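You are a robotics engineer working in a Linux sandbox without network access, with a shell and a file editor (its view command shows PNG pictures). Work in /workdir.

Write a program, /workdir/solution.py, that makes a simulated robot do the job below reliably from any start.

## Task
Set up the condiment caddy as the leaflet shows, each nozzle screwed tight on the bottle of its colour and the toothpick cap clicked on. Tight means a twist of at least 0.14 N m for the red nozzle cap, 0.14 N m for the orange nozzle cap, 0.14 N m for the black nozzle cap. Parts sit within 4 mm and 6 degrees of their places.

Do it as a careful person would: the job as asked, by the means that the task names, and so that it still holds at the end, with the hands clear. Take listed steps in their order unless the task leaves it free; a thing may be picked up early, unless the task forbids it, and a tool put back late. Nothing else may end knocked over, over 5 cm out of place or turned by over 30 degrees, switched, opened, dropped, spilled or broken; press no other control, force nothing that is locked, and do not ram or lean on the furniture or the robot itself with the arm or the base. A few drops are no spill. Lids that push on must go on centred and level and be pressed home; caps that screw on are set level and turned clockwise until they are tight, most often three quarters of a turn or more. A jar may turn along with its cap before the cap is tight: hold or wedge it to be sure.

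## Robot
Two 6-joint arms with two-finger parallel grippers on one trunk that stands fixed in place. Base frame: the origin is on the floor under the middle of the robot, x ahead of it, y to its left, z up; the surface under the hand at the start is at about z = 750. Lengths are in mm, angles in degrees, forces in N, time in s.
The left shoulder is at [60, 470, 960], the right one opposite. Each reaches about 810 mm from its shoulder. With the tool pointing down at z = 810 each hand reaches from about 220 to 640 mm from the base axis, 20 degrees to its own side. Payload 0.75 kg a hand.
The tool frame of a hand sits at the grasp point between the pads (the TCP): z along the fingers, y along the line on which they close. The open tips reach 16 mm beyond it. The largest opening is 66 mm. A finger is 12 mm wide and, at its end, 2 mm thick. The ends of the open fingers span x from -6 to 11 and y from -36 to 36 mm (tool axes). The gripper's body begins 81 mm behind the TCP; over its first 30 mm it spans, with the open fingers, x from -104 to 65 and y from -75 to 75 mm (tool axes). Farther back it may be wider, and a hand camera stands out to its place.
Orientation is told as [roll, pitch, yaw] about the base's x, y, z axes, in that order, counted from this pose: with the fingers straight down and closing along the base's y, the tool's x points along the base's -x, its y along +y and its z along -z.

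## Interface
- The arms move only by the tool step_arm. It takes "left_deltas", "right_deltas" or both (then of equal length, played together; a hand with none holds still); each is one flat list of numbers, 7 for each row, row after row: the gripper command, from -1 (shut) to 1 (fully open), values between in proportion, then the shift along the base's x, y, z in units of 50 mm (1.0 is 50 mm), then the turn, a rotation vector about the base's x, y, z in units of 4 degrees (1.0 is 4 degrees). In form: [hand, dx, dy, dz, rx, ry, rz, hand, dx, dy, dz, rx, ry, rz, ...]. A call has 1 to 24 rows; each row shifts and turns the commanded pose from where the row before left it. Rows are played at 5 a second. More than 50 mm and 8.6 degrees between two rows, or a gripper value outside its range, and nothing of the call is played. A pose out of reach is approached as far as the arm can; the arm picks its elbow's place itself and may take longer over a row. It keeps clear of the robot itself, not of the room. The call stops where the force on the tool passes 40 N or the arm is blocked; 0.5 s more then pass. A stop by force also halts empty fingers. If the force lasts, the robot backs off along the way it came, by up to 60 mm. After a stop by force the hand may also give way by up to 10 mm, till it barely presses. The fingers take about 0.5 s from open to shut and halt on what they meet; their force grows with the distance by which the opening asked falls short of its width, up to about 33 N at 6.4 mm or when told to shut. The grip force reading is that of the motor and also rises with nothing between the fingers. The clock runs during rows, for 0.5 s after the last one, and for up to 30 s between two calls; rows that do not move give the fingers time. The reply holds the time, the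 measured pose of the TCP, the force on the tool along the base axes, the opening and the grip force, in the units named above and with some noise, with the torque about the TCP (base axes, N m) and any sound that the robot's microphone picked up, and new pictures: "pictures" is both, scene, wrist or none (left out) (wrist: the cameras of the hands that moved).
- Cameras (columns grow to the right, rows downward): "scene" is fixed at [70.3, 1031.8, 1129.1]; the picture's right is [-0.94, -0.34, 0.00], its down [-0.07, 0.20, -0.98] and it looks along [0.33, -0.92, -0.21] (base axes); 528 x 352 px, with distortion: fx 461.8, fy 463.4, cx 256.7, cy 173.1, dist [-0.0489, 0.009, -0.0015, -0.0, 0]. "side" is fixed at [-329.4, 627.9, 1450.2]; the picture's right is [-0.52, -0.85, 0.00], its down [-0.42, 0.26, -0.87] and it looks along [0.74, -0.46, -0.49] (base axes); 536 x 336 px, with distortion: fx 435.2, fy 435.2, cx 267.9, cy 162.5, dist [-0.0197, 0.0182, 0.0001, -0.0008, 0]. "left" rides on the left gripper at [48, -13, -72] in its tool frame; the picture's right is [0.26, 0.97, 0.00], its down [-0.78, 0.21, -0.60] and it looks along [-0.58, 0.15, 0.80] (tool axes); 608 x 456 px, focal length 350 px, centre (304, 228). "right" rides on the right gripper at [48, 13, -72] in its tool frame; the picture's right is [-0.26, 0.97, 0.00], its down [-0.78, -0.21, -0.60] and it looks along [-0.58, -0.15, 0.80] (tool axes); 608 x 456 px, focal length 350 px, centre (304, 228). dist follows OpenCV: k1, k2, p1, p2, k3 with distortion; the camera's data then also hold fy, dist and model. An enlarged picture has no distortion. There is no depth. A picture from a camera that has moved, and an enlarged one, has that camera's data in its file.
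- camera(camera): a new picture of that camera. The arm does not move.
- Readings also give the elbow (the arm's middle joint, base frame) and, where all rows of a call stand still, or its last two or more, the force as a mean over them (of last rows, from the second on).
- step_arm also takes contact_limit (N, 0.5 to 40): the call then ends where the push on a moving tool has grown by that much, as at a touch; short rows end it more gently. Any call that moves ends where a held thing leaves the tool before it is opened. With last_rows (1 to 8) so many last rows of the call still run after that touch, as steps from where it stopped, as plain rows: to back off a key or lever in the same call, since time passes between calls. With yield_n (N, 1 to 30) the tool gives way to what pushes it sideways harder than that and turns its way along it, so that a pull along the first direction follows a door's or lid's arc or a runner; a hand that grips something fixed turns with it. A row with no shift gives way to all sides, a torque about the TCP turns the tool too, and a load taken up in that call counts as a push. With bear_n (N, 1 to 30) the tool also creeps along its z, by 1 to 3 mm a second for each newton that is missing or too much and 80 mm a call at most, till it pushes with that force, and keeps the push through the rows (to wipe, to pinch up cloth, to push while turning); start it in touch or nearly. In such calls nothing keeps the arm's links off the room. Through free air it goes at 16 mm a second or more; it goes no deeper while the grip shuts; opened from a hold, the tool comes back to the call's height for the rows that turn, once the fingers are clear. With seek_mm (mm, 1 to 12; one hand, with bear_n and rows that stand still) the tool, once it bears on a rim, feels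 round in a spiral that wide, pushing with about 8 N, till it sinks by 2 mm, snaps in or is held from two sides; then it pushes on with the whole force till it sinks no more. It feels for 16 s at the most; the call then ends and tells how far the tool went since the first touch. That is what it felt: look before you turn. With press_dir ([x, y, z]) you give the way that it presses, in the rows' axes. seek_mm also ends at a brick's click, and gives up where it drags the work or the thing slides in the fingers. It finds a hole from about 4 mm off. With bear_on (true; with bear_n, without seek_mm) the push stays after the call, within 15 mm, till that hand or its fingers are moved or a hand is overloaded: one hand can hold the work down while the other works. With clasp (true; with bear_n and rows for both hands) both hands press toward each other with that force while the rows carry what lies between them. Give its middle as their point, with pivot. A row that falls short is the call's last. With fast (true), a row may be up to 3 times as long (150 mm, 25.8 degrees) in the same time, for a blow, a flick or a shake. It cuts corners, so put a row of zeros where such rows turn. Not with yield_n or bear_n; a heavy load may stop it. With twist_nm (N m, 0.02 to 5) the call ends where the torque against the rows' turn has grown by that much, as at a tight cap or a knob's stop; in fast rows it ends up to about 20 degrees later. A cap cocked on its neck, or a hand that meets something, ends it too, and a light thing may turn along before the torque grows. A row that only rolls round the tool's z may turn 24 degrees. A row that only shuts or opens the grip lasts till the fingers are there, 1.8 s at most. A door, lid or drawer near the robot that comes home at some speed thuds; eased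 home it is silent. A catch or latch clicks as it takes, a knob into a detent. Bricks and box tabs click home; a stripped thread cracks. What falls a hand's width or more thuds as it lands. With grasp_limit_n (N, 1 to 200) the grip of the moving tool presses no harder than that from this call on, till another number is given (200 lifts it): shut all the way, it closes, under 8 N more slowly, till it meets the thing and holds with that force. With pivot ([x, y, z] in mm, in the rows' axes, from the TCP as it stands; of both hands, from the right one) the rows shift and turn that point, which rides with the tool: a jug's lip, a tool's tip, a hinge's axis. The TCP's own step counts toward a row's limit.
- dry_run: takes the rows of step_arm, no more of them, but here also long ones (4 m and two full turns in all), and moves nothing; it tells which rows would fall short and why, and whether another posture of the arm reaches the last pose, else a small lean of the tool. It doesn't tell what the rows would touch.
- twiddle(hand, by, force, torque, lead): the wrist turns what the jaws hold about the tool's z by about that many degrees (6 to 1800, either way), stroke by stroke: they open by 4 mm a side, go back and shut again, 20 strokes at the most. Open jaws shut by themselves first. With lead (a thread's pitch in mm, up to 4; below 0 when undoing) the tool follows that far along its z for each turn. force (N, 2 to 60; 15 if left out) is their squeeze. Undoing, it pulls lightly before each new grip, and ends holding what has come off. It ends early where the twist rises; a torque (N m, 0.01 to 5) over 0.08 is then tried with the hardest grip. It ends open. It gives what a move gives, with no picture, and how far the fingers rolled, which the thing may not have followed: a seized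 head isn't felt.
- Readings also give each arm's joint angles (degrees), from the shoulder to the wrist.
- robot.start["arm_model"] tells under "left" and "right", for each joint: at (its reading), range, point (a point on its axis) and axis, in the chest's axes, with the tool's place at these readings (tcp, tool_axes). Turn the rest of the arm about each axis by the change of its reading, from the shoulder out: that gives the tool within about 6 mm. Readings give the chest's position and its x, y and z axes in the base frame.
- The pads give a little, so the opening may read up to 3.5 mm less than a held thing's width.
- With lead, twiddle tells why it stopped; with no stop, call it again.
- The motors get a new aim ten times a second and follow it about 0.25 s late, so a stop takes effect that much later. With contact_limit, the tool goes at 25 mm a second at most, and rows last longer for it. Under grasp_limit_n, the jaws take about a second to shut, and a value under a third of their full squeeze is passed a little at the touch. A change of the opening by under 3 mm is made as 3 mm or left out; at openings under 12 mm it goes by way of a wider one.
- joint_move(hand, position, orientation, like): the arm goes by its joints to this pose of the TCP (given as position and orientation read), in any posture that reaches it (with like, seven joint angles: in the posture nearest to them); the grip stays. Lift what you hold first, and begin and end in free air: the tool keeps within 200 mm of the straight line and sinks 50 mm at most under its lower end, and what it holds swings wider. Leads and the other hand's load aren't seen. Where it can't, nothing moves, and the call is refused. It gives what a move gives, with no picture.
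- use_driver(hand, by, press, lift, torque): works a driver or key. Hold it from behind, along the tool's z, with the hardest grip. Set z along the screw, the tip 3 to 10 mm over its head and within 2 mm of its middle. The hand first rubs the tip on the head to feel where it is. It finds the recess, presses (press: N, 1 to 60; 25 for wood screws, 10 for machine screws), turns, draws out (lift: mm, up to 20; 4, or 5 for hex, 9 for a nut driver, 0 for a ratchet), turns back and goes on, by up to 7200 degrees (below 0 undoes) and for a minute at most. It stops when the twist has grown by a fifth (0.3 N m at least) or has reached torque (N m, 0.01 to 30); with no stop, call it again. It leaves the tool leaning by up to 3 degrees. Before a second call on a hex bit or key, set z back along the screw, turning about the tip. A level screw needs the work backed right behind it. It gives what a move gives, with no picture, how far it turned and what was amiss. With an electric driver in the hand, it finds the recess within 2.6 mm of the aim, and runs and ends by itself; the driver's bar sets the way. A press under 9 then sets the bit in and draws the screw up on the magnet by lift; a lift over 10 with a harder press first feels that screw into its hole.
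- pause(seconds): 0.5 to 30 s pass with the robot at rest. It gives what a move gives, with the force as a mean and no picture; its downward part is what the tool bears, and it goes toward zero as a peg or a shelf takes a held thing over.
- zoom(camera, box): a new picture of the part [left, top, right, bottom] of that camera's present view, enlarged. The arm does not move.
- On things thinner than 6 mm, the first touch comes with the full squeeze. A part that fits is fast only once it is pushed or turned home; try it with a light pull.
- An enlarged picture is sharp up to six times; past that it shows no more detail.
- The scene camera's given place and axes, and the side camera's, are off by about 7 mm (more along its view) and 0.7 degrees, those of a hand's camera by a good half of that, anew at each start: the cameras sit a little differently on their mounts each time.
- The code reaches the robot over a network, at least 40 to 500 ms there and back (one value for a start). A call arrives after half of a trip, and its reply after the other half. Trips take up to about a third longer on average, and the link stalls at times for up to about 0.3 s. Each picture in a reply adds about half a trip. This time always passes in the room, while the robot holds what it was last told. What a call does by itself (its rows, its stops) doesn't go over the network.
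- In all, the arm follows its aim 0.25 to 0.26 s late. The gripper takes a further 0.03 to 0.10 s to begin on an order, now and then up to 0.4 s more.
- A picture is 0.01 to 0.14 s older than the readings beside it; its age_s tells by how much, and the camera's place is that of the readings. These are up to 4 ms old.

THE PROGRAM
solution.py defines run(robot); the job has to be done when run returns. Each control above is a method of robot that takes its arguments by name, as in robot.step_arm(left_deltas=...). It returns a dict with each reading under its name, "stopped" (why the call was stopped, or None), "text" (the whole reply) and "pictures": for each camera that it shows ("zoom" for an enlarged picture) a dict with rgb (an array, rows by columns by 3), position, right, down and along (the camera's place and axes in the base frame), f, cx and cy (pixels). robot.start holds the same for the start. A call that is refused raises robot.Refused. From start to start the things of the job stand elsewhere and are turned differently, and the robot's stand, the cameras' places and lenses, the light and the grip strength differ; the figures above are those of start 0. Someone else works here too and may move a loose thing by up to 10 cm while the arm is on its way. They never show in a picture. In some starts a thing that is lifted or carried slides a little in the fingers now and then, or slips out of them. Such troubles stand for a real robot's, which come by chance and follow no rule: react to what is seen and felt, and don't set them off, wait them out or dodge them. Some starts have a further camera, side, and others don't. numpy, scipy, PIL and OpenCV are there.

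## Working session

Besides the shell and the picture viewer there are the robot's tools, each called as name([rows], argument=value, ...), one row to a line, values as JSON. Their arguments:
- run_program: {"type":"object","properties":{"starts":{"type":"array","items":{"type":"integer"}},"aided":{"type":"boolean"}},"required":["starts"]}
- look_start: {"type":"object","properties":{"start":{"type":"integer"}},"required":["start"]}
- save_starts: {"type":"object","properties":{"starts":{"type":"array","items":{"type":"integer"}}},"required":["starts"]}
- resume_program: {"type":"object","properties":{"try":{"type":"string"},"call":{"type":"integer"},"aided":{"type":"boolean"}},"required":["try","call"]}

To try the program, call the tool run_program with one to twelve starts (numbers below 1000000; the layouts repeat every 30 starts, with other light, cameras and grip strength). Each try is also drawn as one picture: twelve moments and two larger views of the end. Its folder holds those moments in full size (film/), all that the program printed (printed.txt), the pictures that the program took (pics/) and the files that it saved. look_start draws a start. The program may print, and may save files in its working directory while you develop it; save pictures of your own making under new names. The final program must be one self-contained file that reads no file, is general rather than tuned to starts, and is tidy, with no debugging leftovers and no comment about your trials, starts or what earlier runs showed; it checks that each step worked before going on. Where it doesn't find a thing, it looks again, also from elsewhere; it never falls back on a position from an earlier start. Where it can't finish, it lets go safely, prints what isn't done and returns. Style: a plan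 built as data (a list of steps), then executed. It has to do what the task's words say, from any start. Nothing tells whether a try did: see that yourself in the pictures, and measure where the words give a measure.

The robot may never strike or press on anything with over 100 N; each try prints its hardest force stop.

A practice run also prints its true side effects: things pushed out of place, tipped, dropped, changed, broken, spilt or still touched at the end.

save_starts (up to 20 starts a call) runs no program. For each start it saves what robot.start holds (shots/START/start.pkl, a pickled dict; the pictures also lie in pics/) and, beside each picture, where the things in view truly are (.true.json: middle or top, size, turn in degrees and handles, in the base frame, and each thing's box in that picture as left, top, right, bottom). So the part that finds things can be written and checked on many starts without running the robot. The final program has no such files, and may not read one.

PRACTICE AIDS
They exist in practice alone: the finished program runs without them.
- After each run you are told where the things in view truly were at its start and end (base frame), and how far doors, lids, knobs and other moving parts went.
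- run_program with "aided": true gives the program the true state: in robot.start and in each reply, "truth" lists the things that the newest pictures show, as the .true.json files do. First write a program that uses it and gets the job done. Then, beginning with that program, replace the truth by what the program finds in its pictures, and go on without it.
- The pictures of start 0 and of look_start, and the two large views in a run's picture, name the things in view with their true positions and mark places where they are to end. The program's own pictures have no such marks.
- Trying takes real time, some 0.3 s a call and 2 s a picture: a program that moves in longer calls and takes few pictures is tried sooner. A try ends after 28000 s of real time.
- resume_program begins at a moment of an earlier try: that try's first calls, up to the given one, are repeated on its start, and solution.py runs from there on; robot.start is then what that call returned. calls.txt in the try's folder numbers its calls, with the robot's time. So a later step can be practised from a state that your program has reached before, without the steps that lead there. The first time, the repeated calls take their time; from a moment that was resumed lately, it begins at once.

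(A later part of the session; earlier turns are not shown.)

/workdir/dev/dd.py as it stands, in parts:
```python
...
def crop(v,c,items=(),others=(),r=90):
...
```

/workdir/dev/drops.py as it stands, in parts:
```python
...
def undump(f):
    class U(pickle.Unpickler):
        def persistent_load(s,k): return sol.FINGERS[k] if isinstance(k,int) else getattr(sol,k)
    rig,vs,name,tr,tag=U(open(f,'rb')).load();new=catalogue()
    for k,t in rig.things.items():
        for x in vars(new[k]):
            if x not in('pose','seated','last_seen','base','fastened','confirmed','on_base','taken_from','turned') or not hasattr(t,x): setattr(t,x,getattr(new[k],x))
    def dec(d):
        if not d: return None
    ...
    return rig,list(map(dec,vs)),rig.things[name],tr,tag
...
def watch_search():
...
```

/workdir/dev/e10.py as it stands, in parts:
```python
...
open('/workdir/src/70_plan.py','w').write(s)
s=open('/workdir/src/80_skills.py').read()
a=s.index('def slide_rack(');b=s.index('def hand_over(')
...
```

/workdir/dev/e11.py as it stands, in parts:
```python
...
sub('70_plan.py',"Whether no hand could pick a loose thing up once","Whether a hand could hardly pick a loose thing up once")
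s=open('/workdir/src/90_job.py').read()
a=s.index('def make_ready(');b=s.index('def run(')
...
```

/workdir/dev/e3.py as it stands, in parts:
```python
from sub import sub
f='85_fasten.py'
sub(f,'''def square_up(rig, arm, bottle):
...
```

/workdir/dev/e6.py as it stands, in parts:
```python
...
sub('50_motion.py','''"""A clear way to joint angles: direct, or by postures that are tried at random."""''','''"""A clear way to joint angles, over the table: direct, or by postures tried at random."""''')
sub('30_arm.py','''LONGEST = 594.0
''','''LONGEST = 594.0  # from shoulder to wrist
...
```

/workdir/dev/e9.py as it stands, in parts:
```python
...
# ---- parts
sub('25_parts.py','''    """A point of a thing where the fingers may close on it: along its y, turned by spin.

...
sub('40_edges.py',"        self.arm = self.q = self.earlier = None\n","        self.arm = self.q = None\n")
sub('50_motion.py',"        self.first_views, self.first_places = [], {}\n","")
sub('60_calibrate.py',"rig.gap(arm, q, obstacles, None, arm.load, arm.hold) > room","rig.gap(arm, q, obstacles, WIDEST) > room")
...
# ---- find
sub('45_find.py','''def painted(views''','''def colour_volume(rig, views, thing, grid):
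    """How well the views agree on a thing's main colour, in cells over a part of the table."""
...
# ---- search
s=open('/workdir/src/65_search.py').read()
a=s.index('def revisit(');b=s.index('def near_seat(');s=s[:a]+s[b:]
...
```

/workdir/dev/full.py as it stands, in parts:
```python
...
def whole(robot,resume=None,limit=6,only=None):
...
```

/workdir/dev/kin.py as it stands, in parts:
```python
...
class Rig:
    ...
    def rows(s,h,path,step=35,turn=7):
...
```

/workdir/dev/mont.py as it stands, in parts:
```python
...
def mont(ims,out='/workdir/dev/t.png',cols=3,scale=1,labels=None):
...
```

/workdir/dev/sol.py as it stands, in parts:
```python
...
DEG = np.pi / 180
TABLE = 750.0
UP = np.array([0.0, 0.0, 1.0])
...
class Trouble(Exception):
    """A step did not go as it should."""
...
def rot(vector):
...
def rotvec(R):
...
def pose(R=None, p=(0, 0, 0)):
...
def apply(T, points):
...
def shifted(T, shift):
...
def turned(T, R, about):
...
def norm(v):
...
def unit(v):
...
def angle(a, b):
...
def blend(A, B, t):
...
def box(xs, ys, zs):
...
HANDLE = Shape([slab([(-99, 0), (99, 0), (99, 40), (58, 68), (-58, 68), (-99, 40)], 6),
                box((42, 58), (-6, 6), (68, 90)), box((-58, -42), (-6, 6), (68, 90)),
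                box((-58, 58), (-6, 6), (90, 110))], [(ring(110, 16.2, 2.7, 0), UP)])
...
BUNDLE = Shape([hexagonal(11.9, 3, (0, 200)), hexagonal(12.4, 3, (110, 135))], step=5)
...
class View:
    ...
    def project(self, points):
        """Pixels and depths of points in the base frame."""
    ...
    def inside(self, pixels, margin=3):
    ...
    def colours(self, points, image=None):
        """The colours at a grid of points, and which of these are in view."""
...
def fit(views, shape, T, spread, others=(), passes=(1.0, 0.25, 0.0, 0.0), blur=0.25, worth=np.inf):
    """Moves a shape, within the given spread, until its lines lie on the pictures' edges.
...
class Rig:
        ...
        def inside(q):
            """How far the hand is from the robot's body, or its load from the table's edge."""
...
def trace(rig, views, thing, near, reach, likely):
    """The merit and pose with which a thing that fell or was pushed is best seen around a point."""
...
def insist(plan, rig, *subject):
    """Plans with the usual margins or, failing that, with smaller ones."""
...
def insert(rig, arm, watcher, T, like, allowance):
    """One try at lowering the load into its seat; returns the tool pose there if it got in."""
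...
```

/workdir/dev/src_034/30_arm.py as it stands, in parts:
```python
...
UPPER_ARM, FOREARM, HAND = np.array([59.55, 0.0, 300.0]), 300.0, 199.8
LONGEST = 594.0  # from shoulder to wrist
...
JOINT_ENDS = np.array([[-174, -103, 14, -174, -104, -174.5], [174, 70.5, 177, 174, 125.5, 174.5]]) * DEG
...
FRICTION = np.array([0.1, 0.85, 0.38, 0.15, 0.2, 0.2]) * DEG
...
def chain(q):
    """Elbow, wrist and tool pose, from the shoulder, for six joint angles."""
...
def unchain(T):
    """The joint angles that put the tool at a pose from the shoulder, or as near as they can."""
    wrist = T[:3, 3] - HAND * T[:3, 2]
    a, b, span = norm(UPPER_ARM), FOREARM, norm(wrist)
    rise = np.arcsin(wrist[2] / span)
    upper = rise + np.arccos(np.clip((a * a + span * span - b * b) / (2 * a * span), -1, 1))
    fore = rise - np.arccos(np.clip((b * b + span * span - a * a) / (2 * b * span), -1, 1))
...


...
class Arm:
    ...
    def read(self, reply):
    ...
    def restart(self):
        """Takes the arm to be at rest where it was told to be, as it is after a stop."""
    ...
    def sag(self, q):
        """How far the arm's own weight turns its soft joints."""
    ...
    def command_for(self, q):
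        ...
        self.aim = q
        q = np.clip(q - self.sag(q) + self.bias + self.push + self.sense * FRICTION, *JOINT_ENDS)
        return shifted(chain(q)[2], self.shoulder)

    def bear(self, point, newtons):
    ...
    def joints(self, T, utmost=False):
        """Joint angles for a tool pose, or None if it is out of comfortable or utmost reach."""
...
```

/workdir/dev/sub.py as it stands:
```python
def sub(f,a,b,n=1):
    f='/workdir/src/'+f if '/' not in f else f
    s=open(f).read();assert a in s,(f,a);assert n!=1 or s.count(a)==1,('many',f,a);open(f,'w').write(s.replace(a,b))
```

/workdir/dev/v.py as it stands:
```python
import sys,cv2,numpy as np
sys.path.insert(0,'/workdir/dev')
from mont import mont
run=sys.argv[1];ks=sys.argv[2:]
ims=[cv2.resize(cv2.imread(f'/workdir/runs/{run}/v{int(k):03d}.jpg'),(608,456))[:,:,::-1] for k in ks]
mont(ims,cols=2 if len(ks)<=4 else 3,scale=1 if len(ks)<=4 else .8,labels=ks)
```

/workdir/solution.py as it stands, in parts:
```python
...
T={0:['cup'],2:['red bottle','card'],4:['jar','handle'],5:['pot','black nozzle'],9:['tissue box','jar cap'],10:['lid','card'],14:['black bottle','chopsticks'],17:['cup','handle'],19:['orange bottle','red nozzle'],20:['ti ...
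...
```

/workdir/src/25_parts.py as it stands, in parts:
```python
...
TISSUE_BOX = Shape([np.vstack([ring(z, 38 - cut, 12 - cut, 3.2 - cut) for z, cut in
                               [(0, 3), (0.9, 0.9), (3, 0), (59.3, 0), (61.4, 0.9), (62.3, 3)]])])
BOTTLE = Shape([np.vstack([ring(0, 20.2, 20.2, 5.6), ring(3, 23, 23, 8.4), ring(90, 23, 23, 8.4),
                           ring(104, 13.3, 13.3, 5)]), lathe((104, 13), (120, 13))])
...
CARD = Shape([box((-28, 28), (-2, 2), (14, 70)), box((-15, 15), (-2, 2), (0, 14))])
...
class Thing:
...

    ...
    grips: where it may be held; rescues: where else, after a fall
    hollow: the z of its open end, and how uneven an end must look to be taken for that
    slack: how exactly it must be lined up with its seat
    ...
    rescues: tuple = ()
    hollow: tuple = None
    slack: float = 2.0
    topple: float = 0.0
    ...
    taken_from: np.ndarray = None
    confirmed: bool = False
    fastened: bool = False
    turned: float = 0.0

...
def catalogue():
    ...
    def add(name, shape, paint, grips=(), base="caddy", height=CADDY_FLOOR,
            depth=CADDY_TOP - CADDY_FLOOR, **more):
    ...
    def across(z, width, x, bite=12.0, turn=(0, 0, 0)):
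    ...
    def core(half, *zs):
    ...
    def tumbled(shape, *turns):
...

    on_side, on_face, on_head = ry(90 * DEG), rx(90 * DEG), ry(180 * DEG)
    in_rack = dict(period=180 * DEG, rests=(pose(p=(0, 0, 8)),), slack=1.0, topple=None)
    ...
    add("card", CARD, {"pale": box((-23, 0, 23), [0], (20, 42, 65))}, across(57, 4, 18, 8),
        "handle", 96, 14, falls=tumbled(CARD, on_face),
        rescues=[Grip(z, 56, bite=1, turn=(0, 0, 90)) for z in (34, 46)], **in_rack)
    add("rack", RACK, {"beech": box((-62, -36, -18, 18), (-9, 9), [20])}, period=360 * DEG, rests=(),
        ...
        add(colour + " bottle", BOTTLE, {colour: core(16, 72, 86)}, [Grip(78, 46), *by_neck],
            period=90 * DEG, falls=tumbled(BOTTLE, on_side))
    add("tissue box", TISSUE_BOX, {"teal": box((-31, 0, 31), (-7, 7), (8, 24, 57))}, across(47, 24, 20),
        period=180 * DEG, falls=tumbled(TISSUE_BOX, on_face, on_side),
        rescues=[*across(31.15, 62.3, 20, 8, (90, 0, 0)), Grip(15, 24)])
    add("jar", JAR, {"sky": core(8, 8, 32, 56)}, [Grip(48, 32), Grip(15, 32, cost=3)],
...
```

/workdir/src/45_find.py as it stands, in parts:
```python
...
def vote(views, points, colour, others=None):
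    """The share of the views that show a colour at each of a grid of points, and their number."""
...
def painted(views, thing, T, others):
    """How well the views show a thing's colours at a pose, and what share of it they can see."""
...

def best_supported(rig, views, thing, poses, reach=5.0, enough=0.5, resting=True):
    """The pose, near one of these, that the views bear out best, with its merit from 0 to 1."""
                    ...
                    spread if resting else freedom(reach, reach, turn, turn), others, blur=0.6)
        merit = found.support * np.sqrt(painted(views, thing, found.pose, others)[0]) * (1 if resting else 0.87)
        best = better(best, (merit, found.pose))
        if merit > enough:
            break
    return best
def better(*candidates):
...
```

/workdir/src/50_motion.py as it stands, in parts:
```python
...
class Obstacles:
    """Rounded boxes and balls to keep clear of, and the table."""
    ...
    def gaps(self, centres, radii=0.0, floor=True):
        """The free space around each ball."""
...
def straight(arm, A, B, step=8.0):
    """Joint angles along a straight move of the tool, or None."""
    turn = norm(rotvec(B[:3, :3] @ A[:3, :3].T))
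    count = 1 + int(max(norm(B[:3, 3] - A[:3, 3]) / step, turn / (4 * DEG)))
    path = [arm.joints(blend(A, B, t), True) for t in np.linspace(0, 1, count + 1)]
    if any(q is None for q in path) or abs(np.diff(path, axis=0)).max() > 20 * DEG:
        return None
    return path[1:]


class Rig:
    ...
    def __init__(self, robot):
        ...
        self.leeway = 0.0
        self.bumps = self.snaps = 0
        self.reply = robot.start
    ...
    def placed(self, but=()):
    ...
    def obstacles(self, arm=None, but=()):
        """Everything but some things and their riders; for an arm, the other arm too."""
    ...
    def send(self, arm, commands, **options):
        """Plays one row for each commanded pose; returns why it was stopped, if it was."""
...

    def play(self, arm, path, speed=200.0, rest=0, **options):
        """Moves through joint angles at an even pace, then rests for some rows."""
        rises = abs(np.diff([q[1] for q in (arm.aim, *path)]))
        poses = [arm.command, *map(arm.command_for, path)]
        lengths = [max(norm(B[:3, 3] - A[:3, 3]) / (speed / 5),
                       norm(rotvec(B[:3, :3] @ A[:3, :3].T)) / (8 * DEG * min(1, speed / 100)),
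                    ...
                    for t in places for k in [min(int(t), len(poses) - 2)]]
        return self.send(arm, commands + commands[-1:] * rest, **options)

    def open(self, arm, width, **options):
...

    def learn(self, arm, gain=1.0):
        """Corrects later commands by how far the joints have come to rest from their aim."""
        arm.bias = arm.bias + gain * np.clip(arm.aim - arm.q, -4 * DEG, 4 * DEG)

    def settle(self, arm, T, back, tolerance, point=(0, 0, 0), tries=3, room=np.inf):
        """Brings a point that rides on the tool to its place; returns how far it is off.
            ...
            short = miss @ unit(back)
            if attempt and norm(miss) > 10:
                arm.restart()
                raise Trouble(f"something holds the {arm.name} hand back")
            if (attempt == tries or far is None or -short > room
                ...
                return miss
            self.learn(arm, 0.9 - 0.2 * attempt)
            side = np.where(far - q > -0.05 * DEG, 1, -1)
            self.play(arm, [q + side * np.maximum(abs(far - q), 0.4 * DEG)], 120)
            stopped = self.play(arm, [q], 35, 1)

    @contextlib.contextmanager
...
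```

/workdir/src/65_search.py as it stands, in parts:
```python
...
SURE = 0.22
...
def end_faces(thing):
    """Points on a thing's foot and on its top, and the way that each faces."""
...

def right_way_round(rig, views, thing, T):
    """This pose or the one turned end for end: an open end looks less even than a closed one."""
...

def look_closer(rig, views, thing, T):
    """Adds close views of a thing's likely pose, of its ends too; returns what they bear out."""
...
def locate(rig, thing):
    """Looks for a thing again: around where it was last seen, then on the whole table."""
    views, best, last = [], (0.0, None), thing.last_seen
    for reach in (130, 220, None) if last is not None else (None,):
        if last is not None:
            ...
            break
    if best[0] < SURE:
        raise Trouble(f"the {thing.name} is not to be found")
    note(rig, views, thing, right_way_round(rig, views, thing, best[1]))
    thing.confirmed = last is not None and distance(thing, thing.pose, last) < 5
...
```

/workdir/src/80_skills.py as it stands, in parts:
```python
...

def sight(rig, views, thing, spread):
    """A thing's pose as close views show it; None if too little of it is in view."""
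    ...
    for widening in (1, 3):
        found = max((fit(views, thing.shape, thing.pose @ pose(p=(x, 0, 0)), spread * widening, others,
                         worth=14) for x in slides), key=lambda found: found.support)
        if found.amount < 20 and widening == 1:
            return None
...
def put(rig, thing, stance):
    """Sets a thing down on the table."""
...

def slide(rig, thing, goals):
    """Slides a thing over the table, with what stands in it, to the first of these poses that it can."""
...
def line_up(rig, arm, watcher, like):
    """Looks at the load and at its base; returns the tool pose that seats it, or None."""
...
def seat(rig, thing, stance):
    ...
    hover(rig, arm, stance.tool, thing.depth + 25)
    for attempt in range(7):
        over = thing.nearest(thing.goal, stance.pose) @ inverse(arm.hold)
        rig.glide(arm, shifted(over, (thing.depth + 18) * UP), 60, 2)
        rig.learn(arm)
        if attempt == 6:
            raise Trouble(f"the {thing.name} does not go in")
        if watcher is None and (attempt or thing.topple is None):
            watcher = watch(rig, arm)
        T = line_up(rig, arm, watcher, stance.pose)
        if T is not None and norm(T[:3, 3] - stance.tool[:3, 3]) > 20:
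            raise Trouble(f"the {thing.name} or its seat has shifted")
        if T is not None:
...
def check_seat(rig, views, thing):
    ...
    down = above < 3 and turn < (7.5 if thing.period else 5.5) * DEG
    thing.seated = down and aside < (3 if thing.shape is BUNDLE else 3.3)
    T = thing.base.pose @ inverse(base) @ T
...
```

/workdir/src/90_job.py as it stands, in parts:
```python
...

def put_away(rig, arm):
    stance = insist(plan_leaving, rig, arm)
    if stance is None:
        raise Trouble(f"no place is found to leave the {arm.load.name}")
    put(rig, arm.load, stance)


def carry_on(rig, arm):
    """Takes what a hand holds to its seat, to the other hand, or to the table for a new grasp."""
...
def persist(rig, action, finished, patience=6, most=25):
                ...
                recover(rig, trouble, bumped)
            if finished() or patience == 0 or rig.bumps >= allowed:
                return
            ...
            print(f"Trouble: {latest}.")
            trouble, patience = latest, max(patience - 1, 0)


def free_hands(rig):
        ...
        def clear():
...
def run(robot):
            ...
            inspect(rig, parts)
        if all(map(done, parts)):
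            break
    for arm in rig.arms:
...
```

```bash
cd /workdir/dev; cat > e12.py <<'E'
from sub import sub
sub('30_arm.py','''    a, b, span = norm(UPPER_ARM), FOREARM, norm(wrist)
    rise = np.arcsin(wrist[2] / span)
''','''    a, b, span = norm(UPPER_ARM), FOREARM, min(norm(wrist), LONGEST + 11)
    rise = np.arcsin(unit(wrist)[2])
''')
sub('30_arm.py','''        q = np.clip(q - self.sag(q) + self.bias + self.push + self.sense * FRICTION, *JOINT_ENDS)
        return shifted(chain(q)[2], self.shoulder)
''','''        T = chain(q - self.sag(q) + self.push + self.sense * FRICTION)[2]
        q = unchain(pose(rot(self.bias[3:]) @ T[:3, :3], T[:3, 3] + self.bias[:3]))
        return shifted(chain(np.clip(q, *JOINT_ENDS))[2], self.shoulder)

    def learn(self, gain=1.0):
        """Corrects later commands by how far the tool has come to rest from its aim."""
        aimed, reached = chain(self.aim)[2], chain(self.q)[2]
        shift, turn = aimed[:3, 3] - reached[:3, 3], rotvec(aimed[:3, :3] @ reached[:3, :3].T)
        self.bias = self.bias + gain * np.r_[shift.clip(-30, 30), turn.clip(-4 * DEG, 4 * DEG)]
        self.aim = self.q
''')
sub('50_motion.py','''    """Joint angles along a straight move of the tool, or None."""''','''    """Joint angles along a straight move of the tool, or None; it may begin just out of reach."""''')
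sub('50_motion.py','''    path = [arm.joints(blend(A, B, t), True) for t in np.linspace(0, 1, count + 1)]
    if any(q is None for q in path) or abs(np.diff(path, axis=0)).max() > 20 * DEG:
        return None
    return path[1:]
''','''    path = [arm.joints(blend(A, B, t), True) for t in np.linspace(0, 1, count + 1)[1:]]
    path = list(itertools.dropwhile(lambda q: q is None, path))
    if not path or any(q is None for q in path) or (abs(np.diff(path, axis=0)) > 20 * DEG).any():
        return None
    return path
''')
sub('50_motion.py','''    def play(self, arm, path, speed=200.0, rest=0, **options):
        """Moves through joint angles at an even pace, then rests for some rows."""
        rises = abs(np.diff([q[1] for q in (arm.aim, *path)]))
        poses = [arm.command, *map(arm.command_for, path)]
''','''    def paced(self, arm, first, path, speed, rest):
        """Commands that go on from one through joint angles at an even pace, then rest for some rows."""
        rises = abs(np.diff([q[1] for q in (arm.aim, *path)]))
        poses = [first, *map(arm.command_for, path)]
''')
sub('50_motion.py','''        return self.send(arm, commands + commands[-1:] * rest, **options)
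''','''        return commands + commands[-1:] * rest

    def play(self, arm, path, speed=200.0, rest=0, **options):
        return self.send(arm, self.paced(arm, arm.command, path, speed, rest), **options)
''')
sub('50_motion.py','''    def learn(self, arm, gain=1.0):
        """Corrects later commands by how far the joints have come to rest from their aim."""
        arm.bias = arm.bias + gain * np.clip(arm.aim - arm.q, -4 * DEG, 4 * DEG)

''','')
sub('50_motion.py','''            if attempt and norm(miss) > 10:
                arm.restart()
''','''            if attempt > 1 and norm(miss) > 10:
''')
sub('50_motion.py','''            self.learn(arm, 0.9 - 0.2 * attempt)
            side = np.where(far - q > -0.05 * DEG, 1, -1)
            self.play(arm, [q + side * np.maximum(abs(far - q), 0.4 * DEG)], 120)
            stopped = self.play(arm, [q], 35, 1)
''','''            arm.learn(0.9 - 0.2 * attempt)
            away = q + np.where(far - q > -0.05 * DEG, 1, -1) * np.maximum(abs(far - q), 0.4 * DEG)
            commands = self.paced(arm, arm.command, [away], 120, 2)
            stopped = self.send(arm, commands + self.paced(arm, commands[-1], [q], 35, 1))
''')
import re
for f in('80_skills.py','85_fasten.py'):
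    s=open('/workdir/src/'+f).read();s=re.sub(r'rig\.learn\(arm(, )?',r'arm.learn(',s);open('/workdir/src/'+f,'w').write(s)
sub('80_skills.py','''def sight(rig, views, thing, spread):''','''def slot_contrast(views, T):
    """How much darker the views show the ends of the handle's slot than its top beyond them."""
    points, contrasts = apply(T, box((-13, 13, -22, 22), [0], [HANDLE.high[2]])), []
    for view in views:
        (rgb,), (seen,) = view.colours(points[None])
        light = np.log(rgb.sum(axis=1) + 30)
        contrasts += list((light[2:] - light[:2])[seen[2:] & seen[:2]])
    return np.mean(contrasts or [0])


def sight(rig, views, thing, spread):''')
sub('80_skills.py','''        found = max((fit(views, thing.shape, thing.pose @ pose(p=(x, 0, 0)), spread * widening, others,
                         worth=14) for x in slides), key=lambda found: found.support)
''','''        found, *slid = (fit(views, thing.shape, thing.pose @ pose(p=(x, 0, 0)), spread * widening, others,
                            worth=14) for x in slides)
        if slid:
            found = max(found, *slid, key=lambda tried: tried.support + 0.15 * slot_contrast(views, tried.pose)
                        + 0.06 * (tried is found))
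''')
sub('80_skills.py','''thing.seated = down and aside < (3 if thing.shape is BUNDLE else 3.3)''','''thing.seated = down and aside < (2.7 if thing.shape is BUNDLE and not thing.seated else 3.3)''')
sub('80_skills.py','''    for attempt in range(7):
        over =''','''    unseen = 0
    for attempt in range(7):
        over =''')
sub('80_skills.py','''        if attempt == 6:
            raise Trouble(f"the {thing.name} does not go in")
''','''        if attempt == 6 or unseen == 3:
            if thing.topple is not None:
                put_away(rig, arm)
            raise Trouble(f"the {thing.name} does not go in")
''')
sub('80_skills.py','''        T = line_up(rig, arm, watcher, stance.pose)
        if T is not None and norm''','''        T = line_up(rig, arm, watcher, stance.pose)
        unseen += T is None
        if T is not None and norm''')
sub('90_job.py','''def put_away(rig, arm):
    stance = insist(plan_leaving, rig, arm)
    if stance is None:
        raise Trouble(f"no place is found to leave the {arm.load.name}")
    put(rig, arm.load, stance)


''','')
sub('80_skills.py','''def slide(rig, thing, goals):''','''def put_away(rig, arm):
    stance = insist(plan_leaving, rig, arm)
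    if stance is None:
        raise Trouble(f"no place is found to leave the {arm.load.name}")
    put(rig, arm.load, stance)


def slide(rig, thing, goals):''')
E
cp -r ../src src_035; python3 e12.py; cd ..; ./build.sh; grep -n "learn" src/*.py | cut -c1-110
awk '/DROPPED card/{f=1} f' runs/035_start2/log.txt | cut -c1-165 | head -44
```

```text
src/30_arm.py:126:    def learn(self, gain=1.0):
src/50_motion.py:277:            arm.learn(0.9 - 0.2 * attempt)
src/80_skills.py:135:        arm.learn()
src/80_skills.py:170:    arm.learn(0.7)
src/80_skills.py:191:            arm.learn()
src/80_skills.py:201:    arm.learn()
src/80_skills.py:365:        arm.learn()
src/85_fasten.py:82:    arm.learn(0.6)
src/85_fasten.py:87:        arm.learn(0.8)
 558  1085    DROPPED card [ 465. -116.  934.]
 559  1086   send raised the card is not where it should be
 559  1086  play raised the card is not where it should be
 559  1086   RECOVER the card is not where it should be False
 562  1090  LOCATE card
 577  1122   TRACE card 130 6 0.61 [494.  23. 752.] tilt 90 | true [492.0, 24.0, 752.0] 90 6s
 591  1160   TRACE card 40 12 0.66 [486.  17. 752.] tilt 90 | true [492.0, 24.0, 752.0] 90 8s
 591  1160   FOUND card  [486.  17. 752.] tilt 90 | true [492.0, 24.0, 752.0] 90
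 591  1160  NO PLAN card 5s
 591  1160  NO PLAN card 5s
 591  1160  PLAN card 5.2 L tilt 75 z34 x0 w56 op 66 at [479. -18. 752.] lean 90 hands R tilt 5 z57 x0 w4 op 24 at [404.  28. 924.] lean 38 2s
 594  1187  v181 card 0.87/101 d [-0.5  0.4 -0.1] [ 0.  0. -0.] err [-8.9 -5.  -0.1]
 596  1190  v182 card 0.89/112 d [ 0.1  0.  -0.1] [ 0. -0.  0.] err [-8.8 -5.  -0.1]
 600  1195     MOVED card [493.0, 24.0, 752.0] 90 -> [489.0, 28.0, 752.0] 90
 602  1198     MOVED card [491.0, 24.0, 752.0] 90 -> [488.0, 29.0, 752.0] 90
 603  1199     MOVED card [488.0, 29.0, 752.0] 90 -> [492.0, 24.0, 752.0] 90
 603  1199  settled [ 2.2 -1.   3.4]
 604  1200  play 25 miss [ 2.6 -1.4  6.8] F [-5.4, 7.3, 12.5] M [0.21, -0.22, 0.0] op 65.5
 605  1202    MOVED card [492.0, 24.0, 752.0] 90 -> [513.0, 21.0, 752.0] 90
 605  1202  shut_on raised the card is not where it should be
 605  1202   RECOVER the card is not where it should be False
 607  1205      MOVED card [508.0, 21.0, 752.0] 90 -> [506.0, 27.0, 752.0] 90
 609  1208  LOCATE card
 623  1236   TRACE card 130 6 0.60 [501.  18. 752.] tilt 90 | true [506.0, 27.0, 752.0] 90 6s
 637  1275   TRACE card 40 12 0.65 [501.  18. 752.] tilt 90 | true [506.0, 27.0, 752.0] 90 7s
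 637  1275   FOUND card  [501.  18. 752.] tilt 90 | true [506.0, 27.0, 752.0] 90
 637  1275  NO PLAN card 3s
 637  1275  NO PLAN card 5s
 637  1275  PLAN card 7.4 L tilt 75 z34 x0 w56 op 66 at [497. -16. 752.] lean 90 hands R tilt 35 z57 x0 w4 op 24 at [353.  20. 997.] lean 43 2s
 640  1299  v195 card 0.87/100 d [-0.1  0.   0.1] [ 0.  0. -0.] err [-7.5 -6.7  0.1]
 642  1302  v196 card 0.89/93 d [ 0.2 -0.1  0.2] [ 0.   0.  -0.1] err [-7.4 -6.8  0.2]
 648  1310     MOVED card [505.0, 27.0, 752.0] 90 -> [501.0, 33.0, 752.0] 90
 649  1311  settled [ 1.3 -0.   3.5]
 650  1312  play 25 miss [ 2.3 -1.8  6.7] F [-13.4, 12.6, 12.1] M [-0.02, 0.01, 0.0] op 65.9
 651  1314    MOVED card [504.0, 27.0, 752.0] 90 -> [521.0, 21.0, 752.0] 90
 651  1314  shut_on raised the card is not where it should be
 651  1314   RECOVER the card is not where it should be False
 655  1320  LOCATE card
 670  1350   TRACE card 130 6 0.57 [512.  17. 752.] tilt 90 | true [518.0, 25.0, 752.0] 90 6s
 684  1389   TRACE card 40 12 0.68 [512.  17. 752.] tilt 90 | true [518.0, 25.0, 752.0] 90 6s
 684  1389   FOUND card  [512.  17. 752.] tilt 90 | true [518.0, 25.0, 752.0] 90
 684  1389  NO PLAN card 3s
 684  1389  NO PLAN card 5s
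 684  1389  PLAN card 15.1 L tilt 75 z34 x0 w56 op 65 at [521. -17. 752.] lean 90 hands R tilt 5 z57 x0 w4 op 24 at [404.  28. 924.] lean 38 3s
```

```bash
cd /workdir; python3 dev/v.py 035_start2 181 182 195 196
```

```text
(no output)
```

View /workdir/dev/t.png

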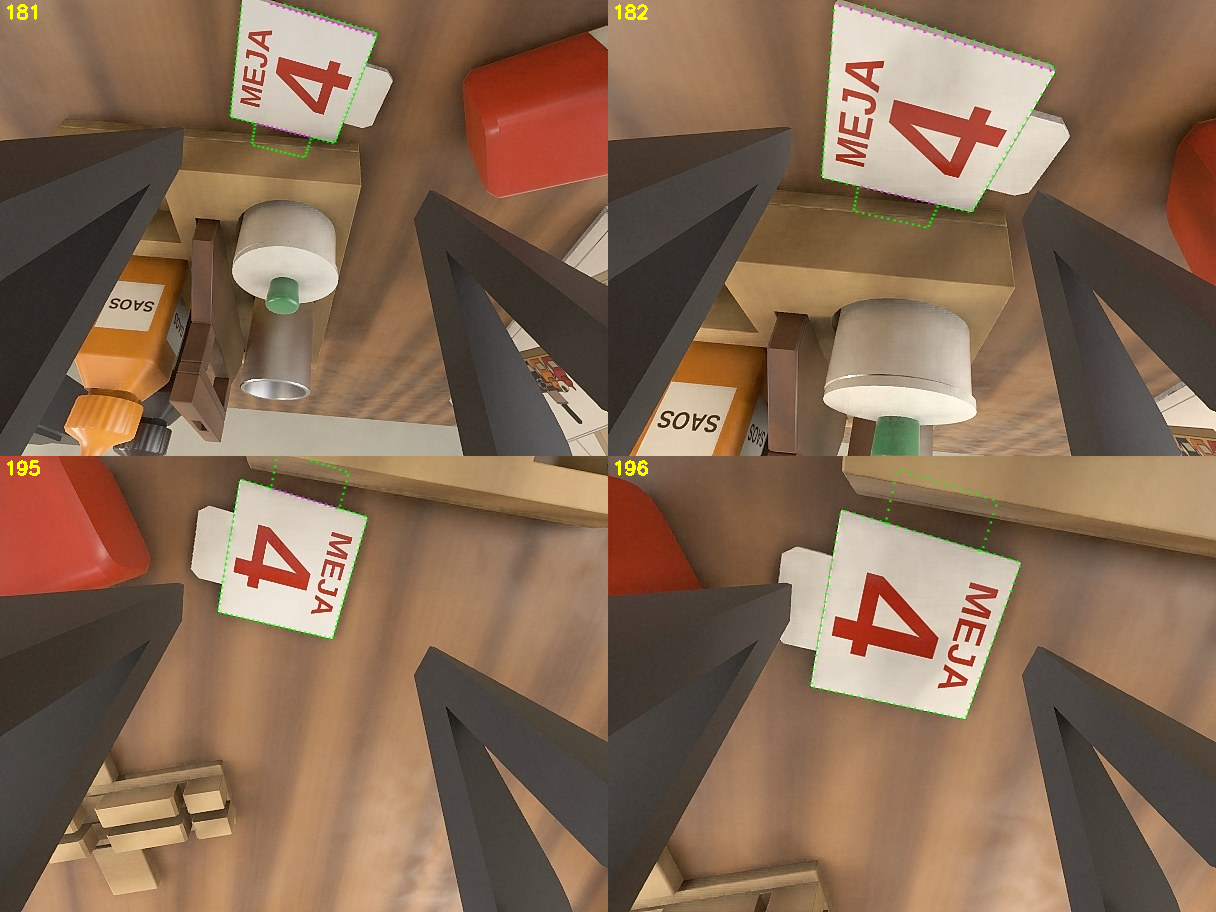

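```bash
cd /workdir; awk '/DROPPED red bottle/{f=1} f' runs/035_start2/log.txt | cut -c1-165 | head -48; ls runs/035_start{2,4,10,21}/drop* | sed 's/runs.035_start//' | tr '\n' ' '
```

```text
 229   398    DROPPED red bottle [474. -12. 936.]
 230   400   send raised the red bottle is not where it should be
 230   400  play raised the red bottle is not where it should be
 230   400   RECOVER the red bottle is not where it should be False
 233   404  LOCATE red bottle
 247   428   TRACE red bottle 130 6 0.39 [600.  30. 773.] tilt 90 | true [621.0, 43.0, 773.0] 90 13s
 261   470   TRACE red bottle 40 12 0.37 [600.  30. 773.] tilt 90 | true [621.0, 43.0, 773.0] 90 10s
 261   470   FOUND red bottle  [600.  30. 773.] tilt 90 | true [621.0, 43.0, 773.0] 90
 261   470  PLAN red bottle 10.4 L tilt 65 z114 x0 w26 op 46 at [654.  56. 773.] lean 90 table L tilt 65 z114 x0 w26 op 40 at [316.  12. 750.] lean 0 4s
 264   493  v093 red bottle 0.22/75 0.23/74 d [ 0.8  0.  -1.6] [-0.  -0.1  0.6] err [-22.8 -11.3  -1.6]
 264   493   RECOVER the red bottle is not where it should be False
 268   498  LOCATE red bottle
 283   528   TRACE red bottle 130 6 0.36 [599.  29. 773.] tilt 90 | true [621.0, 43.0, 773.0] 90 11s
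 297   566   TRACE red bottle 40 12 0.36 [600.  30. 773.] tilt 90 | true [621.0, 43.0, 773.0] 90 10s
 297   566   FOUND red bottle  [600.  30. 773.] tilt 90 | true [621.0, 43.0, 773.0] 90
 297   566  PLAN red bottle 10.4 L tilt 65 z114 x0 w26 op 46 at [654.  56. 773.] lean 90 table L tilt 65 z114 x0 w26 op 40 at [316.  12. 750.] lean 0 4s
 300   590  v106 red bottle 0.27/81 0.27/81 d [0.7 0.5 0.1] [-0.1  0.1  0.6] err [-23.  -10.8   0.1]
 302   592  v107 red bottle 0.25/85 0.27/92 d [11.6  4.4 -0.3] [-0.  -0.1 -2.1] err [-12.1  -6.9  -0.3]
 305   596  settled [-1.5 -0.4  0.2]
 306   598  shut_on raised the red bottle is not where it should be
 306   598   RECOVER the red bottle is not where it should be False
 310   602  LOCATE red bottle
 324   629   TRACE red bottle 130 6 0.41 [623.  41. 773.] tilt 90 | true [621.0, 43.0, 773.0] 90 10s
 338   666   TRACE red bottle 40 12 0.43 [623.  41. 773.] tilt 90 | true [621.0, 43.0, 773.0] 90 9s
 338   666   FOUND red bottle  [623.  41. 773.] tilt 90 | true [621.0, 43.0, 773.0] 90
 338   666  NO PLAN red bottle 2s
 338   666  NO PLAN red bottle 2s
 338   666  NO PLAN red bottle 2s
 338   666  SLIDE red bottle [569.  14.] [415.  56.]
 338   666  slide raised no way is found to move the red bottle
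 338   666   RECOVER no way is found to move the red bottle False
 341   690  NO PLAN red bottle 2s
 341   690  NO PLAN red bottle 2s
 341   690  NO PLAN red bottle 2s
 341   690  SLIDE red bottle [569.  14.] [415.  56.]
 341   690  slide raised no way is found to move the red bottle
 341   690   RECOVER no way is found to move the red bottle False
 343   705  NO PLAN red bottle 2s
 343   705  NO PLAN red bottle 2s
 343   705  NO PLAN red bottle 3s
 343   705  SLIDE red bottle [569.  14.] [415.  56.]
 343   705  slide raised no way is found to move the red bottle
 343   705   RECOVER no way is found to move the red bottle False
 345   721  CHECKPOINT 
 345   721   STROKES red nozzle 99.0 None 0.0s
 345   721   STROKES orange nozzle 1.3 ('right', 120, 0) 0.4s
 345   721   STROKES black nozzle 1.3 ('right', 120, 0) 0.2s
 345   721   STROKES black nozzle 1.3 ('right', 120, 0) 0.2s
10/drop_card_1018.pkl 10/drop_card_1167.pkl 10/drop_card_1239.pkl 10/drop_card_1319.pkl 10/drop_card_1381.pkl 10/drop_card_708.pkl 10/drop_card_794.pkl 10/drop_card_859.pkl 10/drop_card_938.pkl 10/drop_lid_159.pkl 2/drop_card_591.pkl 2/drop_card_637.pkl 2/drop_card_684.pkl 2/drop_pot_76.pkl 2/drop_red-bottle_261.pkl 2/drop_red-bottle_297.pkl 2/drop_red-bottle_338.pkl 21/drop_card_693.pkl 21/drop_card_779.pkl 21/drop_card_823.pkl 21/drop_jar_209.pkl 4/drop_handle_1038.pkl 4/drop_handle_1106.pkl 4/drop_handle_632.pkl 4/drop_handle_691.pkl 4/drop_handle_742.pkl 4/drop_handle_815.pkl 4/drop_handle_866.pkl 4/drop_handle_972.pkl 4/drop_jar_207.pkl 
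```

```bash
cd /workdir; cat dev/dd.py; cat dev/fall_test.py | head -50
```

```text
"""offline test of the search on the drop data"""
import os;os.chdir('/tmp')
from drops import *
from mont import mont
FILES=sorted(glob.glob('/workdir/runs/03*/drop_*.pkl'),key=lambda f:(f.split('drop_')[1].rsplit('_',1)[0],f))
def crop(v,c,items=(),others=(),r=90):
    px,d=v.project(np.array(c,float));h=r*v.focal/max(d,50);im=overlay(v,items,others)
    M=np.array([[150/h,0,150-px[0]*150/h],[0,150/h,150-px[1]*150/h]]);return cv2.warpAffine(im,M,(300,300))
if __name__=='__main__':
    ims=[];ls=[]
    for k in map(int,sys.argv[1:]):
        rig,views,t,tr,tag=undump(FILES[k]);best=sorted(views,key=lambda v:v.project(np.array(tr['centre']))[1]+999*(not v.inside(v.project(np.array(tr['centre']))[0],30)))
        for v in best[:2]: ims.append(crop(v,tr['centre'],r=t.shape.radius+30));ls.append('%d %s'%(k,t.name))
    mont(ims,cols=6,scale=.85,labels=ls)
from plan_test import *
ORDER=['pot','cup','tissue box','lid','red bottle','orange bottle','black bottle','jar','red nozzle','orange nozzle','black nozzle','jar cap','handle','card','chopsticks']
def grab(rig,t,s):
    a=s.arm
    for o in rig.arms: o.load=None;o.q=o.aim=o.joints(pose(tool_axes(0,0),o.shoulder+[270,-30*o.side,110]))
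    a.load,a.grasp,a.hold=t,s.grasp,inverse(s.grasp.tool);t.pose=s.pose;a.q=a.aim=a.joints(s.tool,True);a.opening=a.grip=s.grasp.width;return a
def tag(s): return '%s%d/w%d'%(s.arm.name[0].upper(),round(s.grasp.tilt/DEG),s.grasp.width)
def chain_(rig,t):
    txt='';arm=None
    for i in range(9):
        if arm is None:
            r=insist(plan_transfer,rig,t);s=r[2] if r else insist(plan_pick,rig,t)
            if s is None: return txt+'NOPICK'
            arm=grab(rig,t,s);t.pose=shifted(t.pose,30*UP);arm.q=arm.aim=arm.joints(t.pose@s.grasp.tool,True);txt+=tag(s)+('(%.0f)'%r[0] if r else '(any)')
        w=insist(plan_onward,rig,arm)
        if w is None:
            s=insist(plan_leaving,rig,arm)
            if s is None: return txt+' NOLEAVE'
            w=0,'leave',s
        _,kind,s=w
        G=shifted(s.tool,40*UP) if kind!='hands' else s.pose@inverse(arm.hold);q=arm.joints(G,True)
        if q is None or rig.route(arm,q) is None: txt+=' NOROUTE'
        if kind=='seat': return txt+' =%.0f'%s.cost
        if kind=='hands': arm=grab(rig,t,s);txt+=' > '+tag(s)
        else:
            txt+=' %s%d '%('_' if kind=='table' else '~',angle(s.pose[:3,2],UP)/DEG);arm.load=None;arm=None;t.pose=rested(t,s.pose)
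    return txt+' LOOP'
def prepare(s,name):
    rig=make(s)
    for n in ORDER[:ORDER.index(name)]: u=rig.things[n];u.pose=u.goal;u.seated=True;u.on_base=u.seat
    for o in rig.arms: o.q=o.aim=o.joints(pose(tool_axes(0,0),o.shoulder+[270,-30*o.side,110]))
    return rig,rig.things[name]
if __name__=='__main__':
  for spec in sys.argv[2:]:
    name,k=spec.replace('-',' ').split(':');
    for s in map(int,sys.argv[1].split(',')):
        rig,t=prepare(s,name);rng=np.random.default_rng(s);t0=time.time()
        if k!='n':
            m=t.middle
            for i in range(300):
                T=pose(rz(rng.uniform(0,6.3)),[*(m[:2]+rng.normal(0,30+i/3,2)),TABLE])@t.falls[int(k)]
                if rig.obstacles(but=[t]).gaps(apply(T,t.shape.skin),floor=False).min()>3 and rig.inside_table(apply(T,t.shape.skin)).min()>0: break
            t.pose=T
        print(spec,s,t.middle[:2].round(),chain_(rig,t),'%ds'%(time.time()-t0),flush=True)
```

```bash
cd /workdir/dev; cat > d2.py <<'E'
from dd import *
ims=[];ls=[]
for spec in sys.argv[1:]:
    f='/workdir/runs/%s_start%s/drop_%s.pkl'%tuple(spec.split(':'))
    rig,views,t,tr,P=undump(f);c=np.array(tr['centre'])
    best=sorted(views,key=lambda v:v.project(c)[1]+999*(not v.inside(v.project(c)[0],30)))
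    for v in best[:4]: ims.append(crop(v,c,[(t.shape,P)] if isinstance(P,np.ndarray) else [],r=t.shape.radius+45));ls.append(spec[4:])
mont(ims,cols=4,scale=1,labels=ls)
E
OMP_NUM_THREADS=1 python3 d2.py 035:2:red-bottle_261 035:4:handle_632 035:10:card_708 035:21:card_693
```

```text
(no output)
```

View /workdir/dev/t.png

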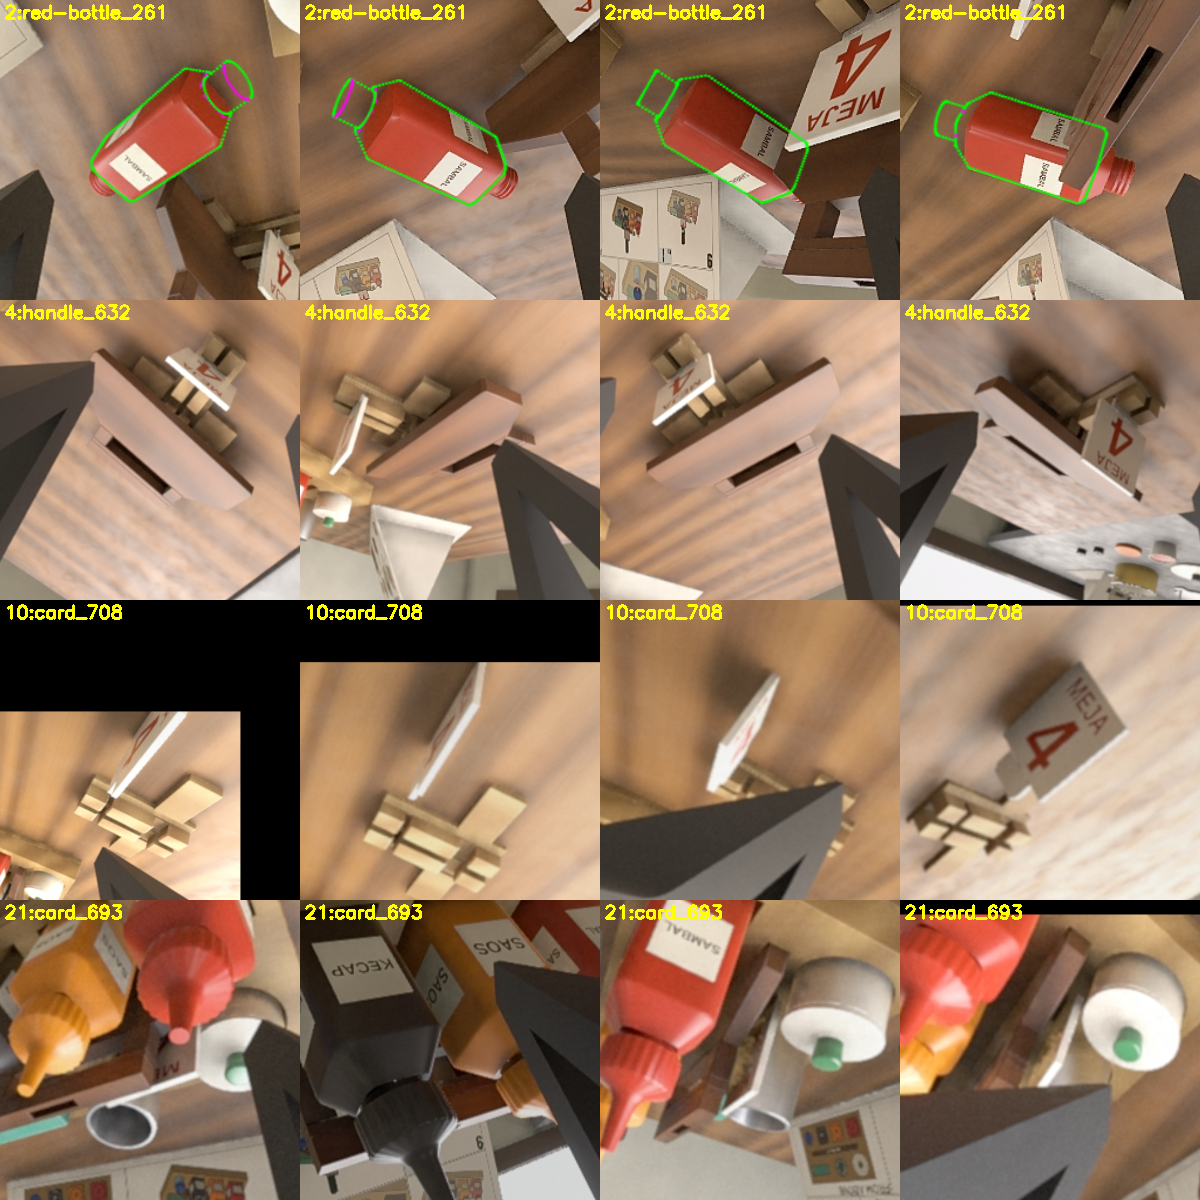

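```bash
cd /workdir/dev; cat > e13.py <<'E'
from sub import sub
sub('25_parts.py','''    hollow: the z of its open end,''','''    telltale: points that show its main colour, and wrong poses, in its own frame, in which they don't
    hollow: the z of its open end,''')
sub('25_parts.py','''    hollow: tuple = None
''','''    telltale: tuple = None
    hollow: tuple = None
''')
sub('25_parts.py','''    confirmed: bool = False
''','''    confirmed: bool = False
    searches: int = 0
''')
sub('25_parts.py','''    on_side, on_face, on_head =''','''    def mistaken(z, *turns):
        return [turned(np.eye(4), ry(turn * DEG), z * UP) for turn in turns]

    on_side, on_face, on_head =''')
sub('25_parts.py','''"handle", 96, 14, falls=tumbled(CARD, on_face),
''','''"handle", 96, 14, falls=tumbled(CARD, on_face, on_side, on_head),
        telltale=(box((-9, 0, 9), [0], (4, 9)), mistaken(42, 90, 180, 270)),
''')
sub('25_parts.py','''period=90 * DEG, falls=tumbled(BOTTLE, on_side))''','''period=90 * DEG, falls=tumbled(BOTTLE, on_side), telltale=(core(4, 110, 116), mistaken(48, 180)))''')
sub('25_parts.py','''    add("tissue box", TISSUE_BOX, {"teal": box((-31, 0, 31), (-7, 7), (8, 24, 57))}, across(47, 24, 20),
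        period=180 * DEG, falls=tumbled(TISSUE_BOX, on_face, on_side),
''','''    unlabelled = box((-31, 0, 31), (-7, 7), (8, 24, 57))
    add("tissue box", TISSUE_BOX, {"teal": unlabelled}, across(47, 24, 20), period=180 * DEG,
        falls=tumbled(TISSUE_BOX, on_face, on_side), telltale=(unlabelled, mistaken(31.15, 180)),
''')
sub('45_find.py','''def best_supported(rig,''','''def borne(rig, thing, T):
    """Whether something would hold a thing up at this pose."""
    skin = apply(T, thing.shape.skin)
    return skin[:, 2].min() > TABLE - 7 and rig.obstacles(but=[thing], unknown=False).gaps(skin).min() < 7


def best_supported(rig,''')
sub('45_find.py','''        merit = found.support * np.sqrt(painted(views, thing, found.pose, others)[0]) * (1 if resting else 0.87)
''','''        merit = found.support * np.sqrt(painted(views, thing, found.pose, others)[0])
        if not resting:
            merit *= 0.87 if borne(rig, thing, found.pose) else 0.2
''')
sub('45_find.py','''rig.obstacles(but=[thing], unknown=False).gaps(skin).min() < 7''','''Obstacles([*rig.room.items(), *rig.placed([thing])]).gaps(skin).min() < 7''')
s=open('/workdir/src/65_search.py').read()
a=s.index('def right_way_round');b=s.index('def look_closer')
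s=s[:a]+'''def openness(views, thing, T, others):
    """Above 0 if the end that is open at this pose looks less even than a closed one would."""
    evidence = 0.01 * T[2, 2]
    for disc, normal in end_faces(thing):
        points, shades = apply(T, disc), []
        for view in views:
            (rgb,), (seen,) = view.colours(points[None])
            seen &= view.clear(points, others)
            if seen.mean() > 0.8 and T[:3, :3] @ normal @ unit(view.camera[:3, 3] - points[0]) > 0.3:
                shades.append(norm(np.log(rgb[seen] + 15).std(axis=0)))
        if shades:
            open_end = disc[0, 2] == thing.hollow[0]
            evidence += np.log((np.median(shades) + 0.01) / thing.hollow[1]) * (1 if open_end else -1)
    return evidence


def right_way_round(rig, views, thing, T):
    """This pose, or one with much the same outline that the views bear out better."""
    others = rig.placed([thing])
    if thing.hollow and openness(views, thing, T, others) < 0:
        return T @ pose(rx(np.pi), thing.shape.high * UP)
    if thing.telltale is None or (T[2, 2] > 0.9 and thing.shape is not TISSUE_BOX):
        return T
    (points, mistakes), colour = thing.telltale, next(iter(thing.paint))
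    best = max([T, *(T @ M for M in mistakes)], key=lambda P: 0.01 * P[2, 2] + vote(
        views, apply(P, points)[None], colour, others)[0].mean())
    return T if best is T else better((0.0, best), best_supported(rig, views, thing, [best], 3))[1]


'''+s[b:]
open('/workdir/src/65_search.py','w').write(s)
sub('65_search.py','''    views, best, last = [], (0.0, None), thing.last_seen
''','''    if thing.searches == 3:
        raise Trouble(f"the {thing.name} stays lost")
    views, best, last = [], (0.0, None), thing.last_seen
''')
sub('65_search.py','''    if best[0] < SURE:
        raise''','''    if best[0] < SURE:
        thing.searches += 1
        raise''')
sub('50_motion.py','self.bumps = self.snaps = 0','self.bumps = self.snaps = self.troubles = 0')
sub('90_job.py','''if finished() or patience == 0 or rig.bumps >= allowed:''','''if finished() or patience == 0 or rig.bumps >= allowed or rig.troubles > MOST_TROUBLES:''')
sub('90_job.py','''            trouble, patience = latest, max(patience - 1, 0)
''','''            trouble, patience = latest, max(patience - 1, 0)
            rig.troubles += 1
''')
E
python3 e13.py; cd ..; grep -n "MOST_TROUBLES" src/*.py | head -2
```

```text
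src/90_job.py:84:            if finished() or patience == 0 or rig.bumps >= allowed or rig.troubles > MOST_TROUBLES:
```

```bash
cd /workdir/dev; cat > e14.py <<'E'
from sub import sub
sub('90_job.py',''' or rig.bumps >= allowed or rig.troubles > MOST_TROUBLES:''',''' or rig.bumps >= allowed:''')
sub('90_job.py','''        if all(map(done, parts)):
''','''        if all(map(done, parts)) or rig.troubles > 15:
''')
E
python3 e14.py; cd ..; ./build.sh; cd dev; sed -i "s/'taken_from','turned')/'taken_from','turned','searches')/" wrap.py drops.py; cat > d3.py <<'E'
from dd import *
for spec in sys.argv[1:]:
    f='/workdir/runs/%s_start%s/drop_%s.pkl'%tuple(spec.split(':'))
    rig,views,t,tr,P=undump(f);c=np.array(tr['centre']);t0=time.time()
    near=np.r_[c[:2]+[25,-20],TABLE]
    m,T=trace(rig,views,t,near,130,[]);T2=right_way_round(rig,views,t,T)
    print(spec,'%.2f'%m,apply(T,t.shape.middle*UP).round(),'->',apply(T2,t.shape.middle*UP).round(),'tilt %.0f'%(angle(T2[:3,2],UP)/DEG),'true',c,tr['tilt'],'%.0fs'%(time.time()-t0),flush=True)
E
OMP_NUM_THREADS=1 python3 d3.py 035:2:red-bottle_261 035:2:red-bottle_338 035:2:card_591 035:2:card_637 035:4:handle_632 035:4:handle_742 035:10:card_708 035:10:card_794 035:21:card_693 035:20:tissue-box_132 035:20:handle_564
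```

```text
035:2:red-bottle_261 0.39 [623.  41. 773.] -> [623.  41. 773.] tilt 90 true [621.  43. 773.] 90 12s
035:2:red-bottle_338 0.37 [600.  29. 773.] -> [623.  41. 773.] tilt 90 true [621.  43. 773.] 90 10s
035:2:card_591 0.66 [494.  22. 752.] -> [494.  22. 752.] tilt 90 true [492.  24. 752.] 90 6s
035:2:card_637 0.64 [509.  25. 752.] -> [509.  25. 752.] tilt 90 true [506.  27. 752.] 90 6s
035:4:handle_632 0.06 [635. 266. 766.] -> [635. 266. 766.] tilt 93 true [654. 261. 769.] 103 16s
035:4:handle_742 0.07 [655. 264. 768.] -> [655. 264. 768.] tilt 93 true [654. 261. 769.] 103 16s
035:10:card_708 0.17 [712. 354. 766.] -> [726. 354. 766.] tilt 91 true [570. 246. 778.] 90 9s
035:10:card_794 0.20 [730. 347. 764.] -> [744. 340. 769.] tilt 90 true [570. 246. 778.] 90 9s
035:21:card_693 0.10 [511. 129. 785.] -> [511. 129. 785.] tilt 180 true [567.  42. 819.] 0 9s
035:20:tissue-box_132 0.64 [ 411. -312.  781.] -> [ 411. -312.  781.] tilt 0 true [ 405. -317.  781.] 0 0s
035:20:handle_564 0.32 [600. 132. 805.] -> [600. 132. 805.] tilt 0 true [599. 125. 805.] 0 17s
```

```bash
cd /workdir; cat > solution.py <<'E'
import sys;sys.path.insert(0,'/workdir/dev')
from drops import *
@guarded
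def run(robot): watch_search();whole(robot,limit=7)
E
```

```text
(no output)
```

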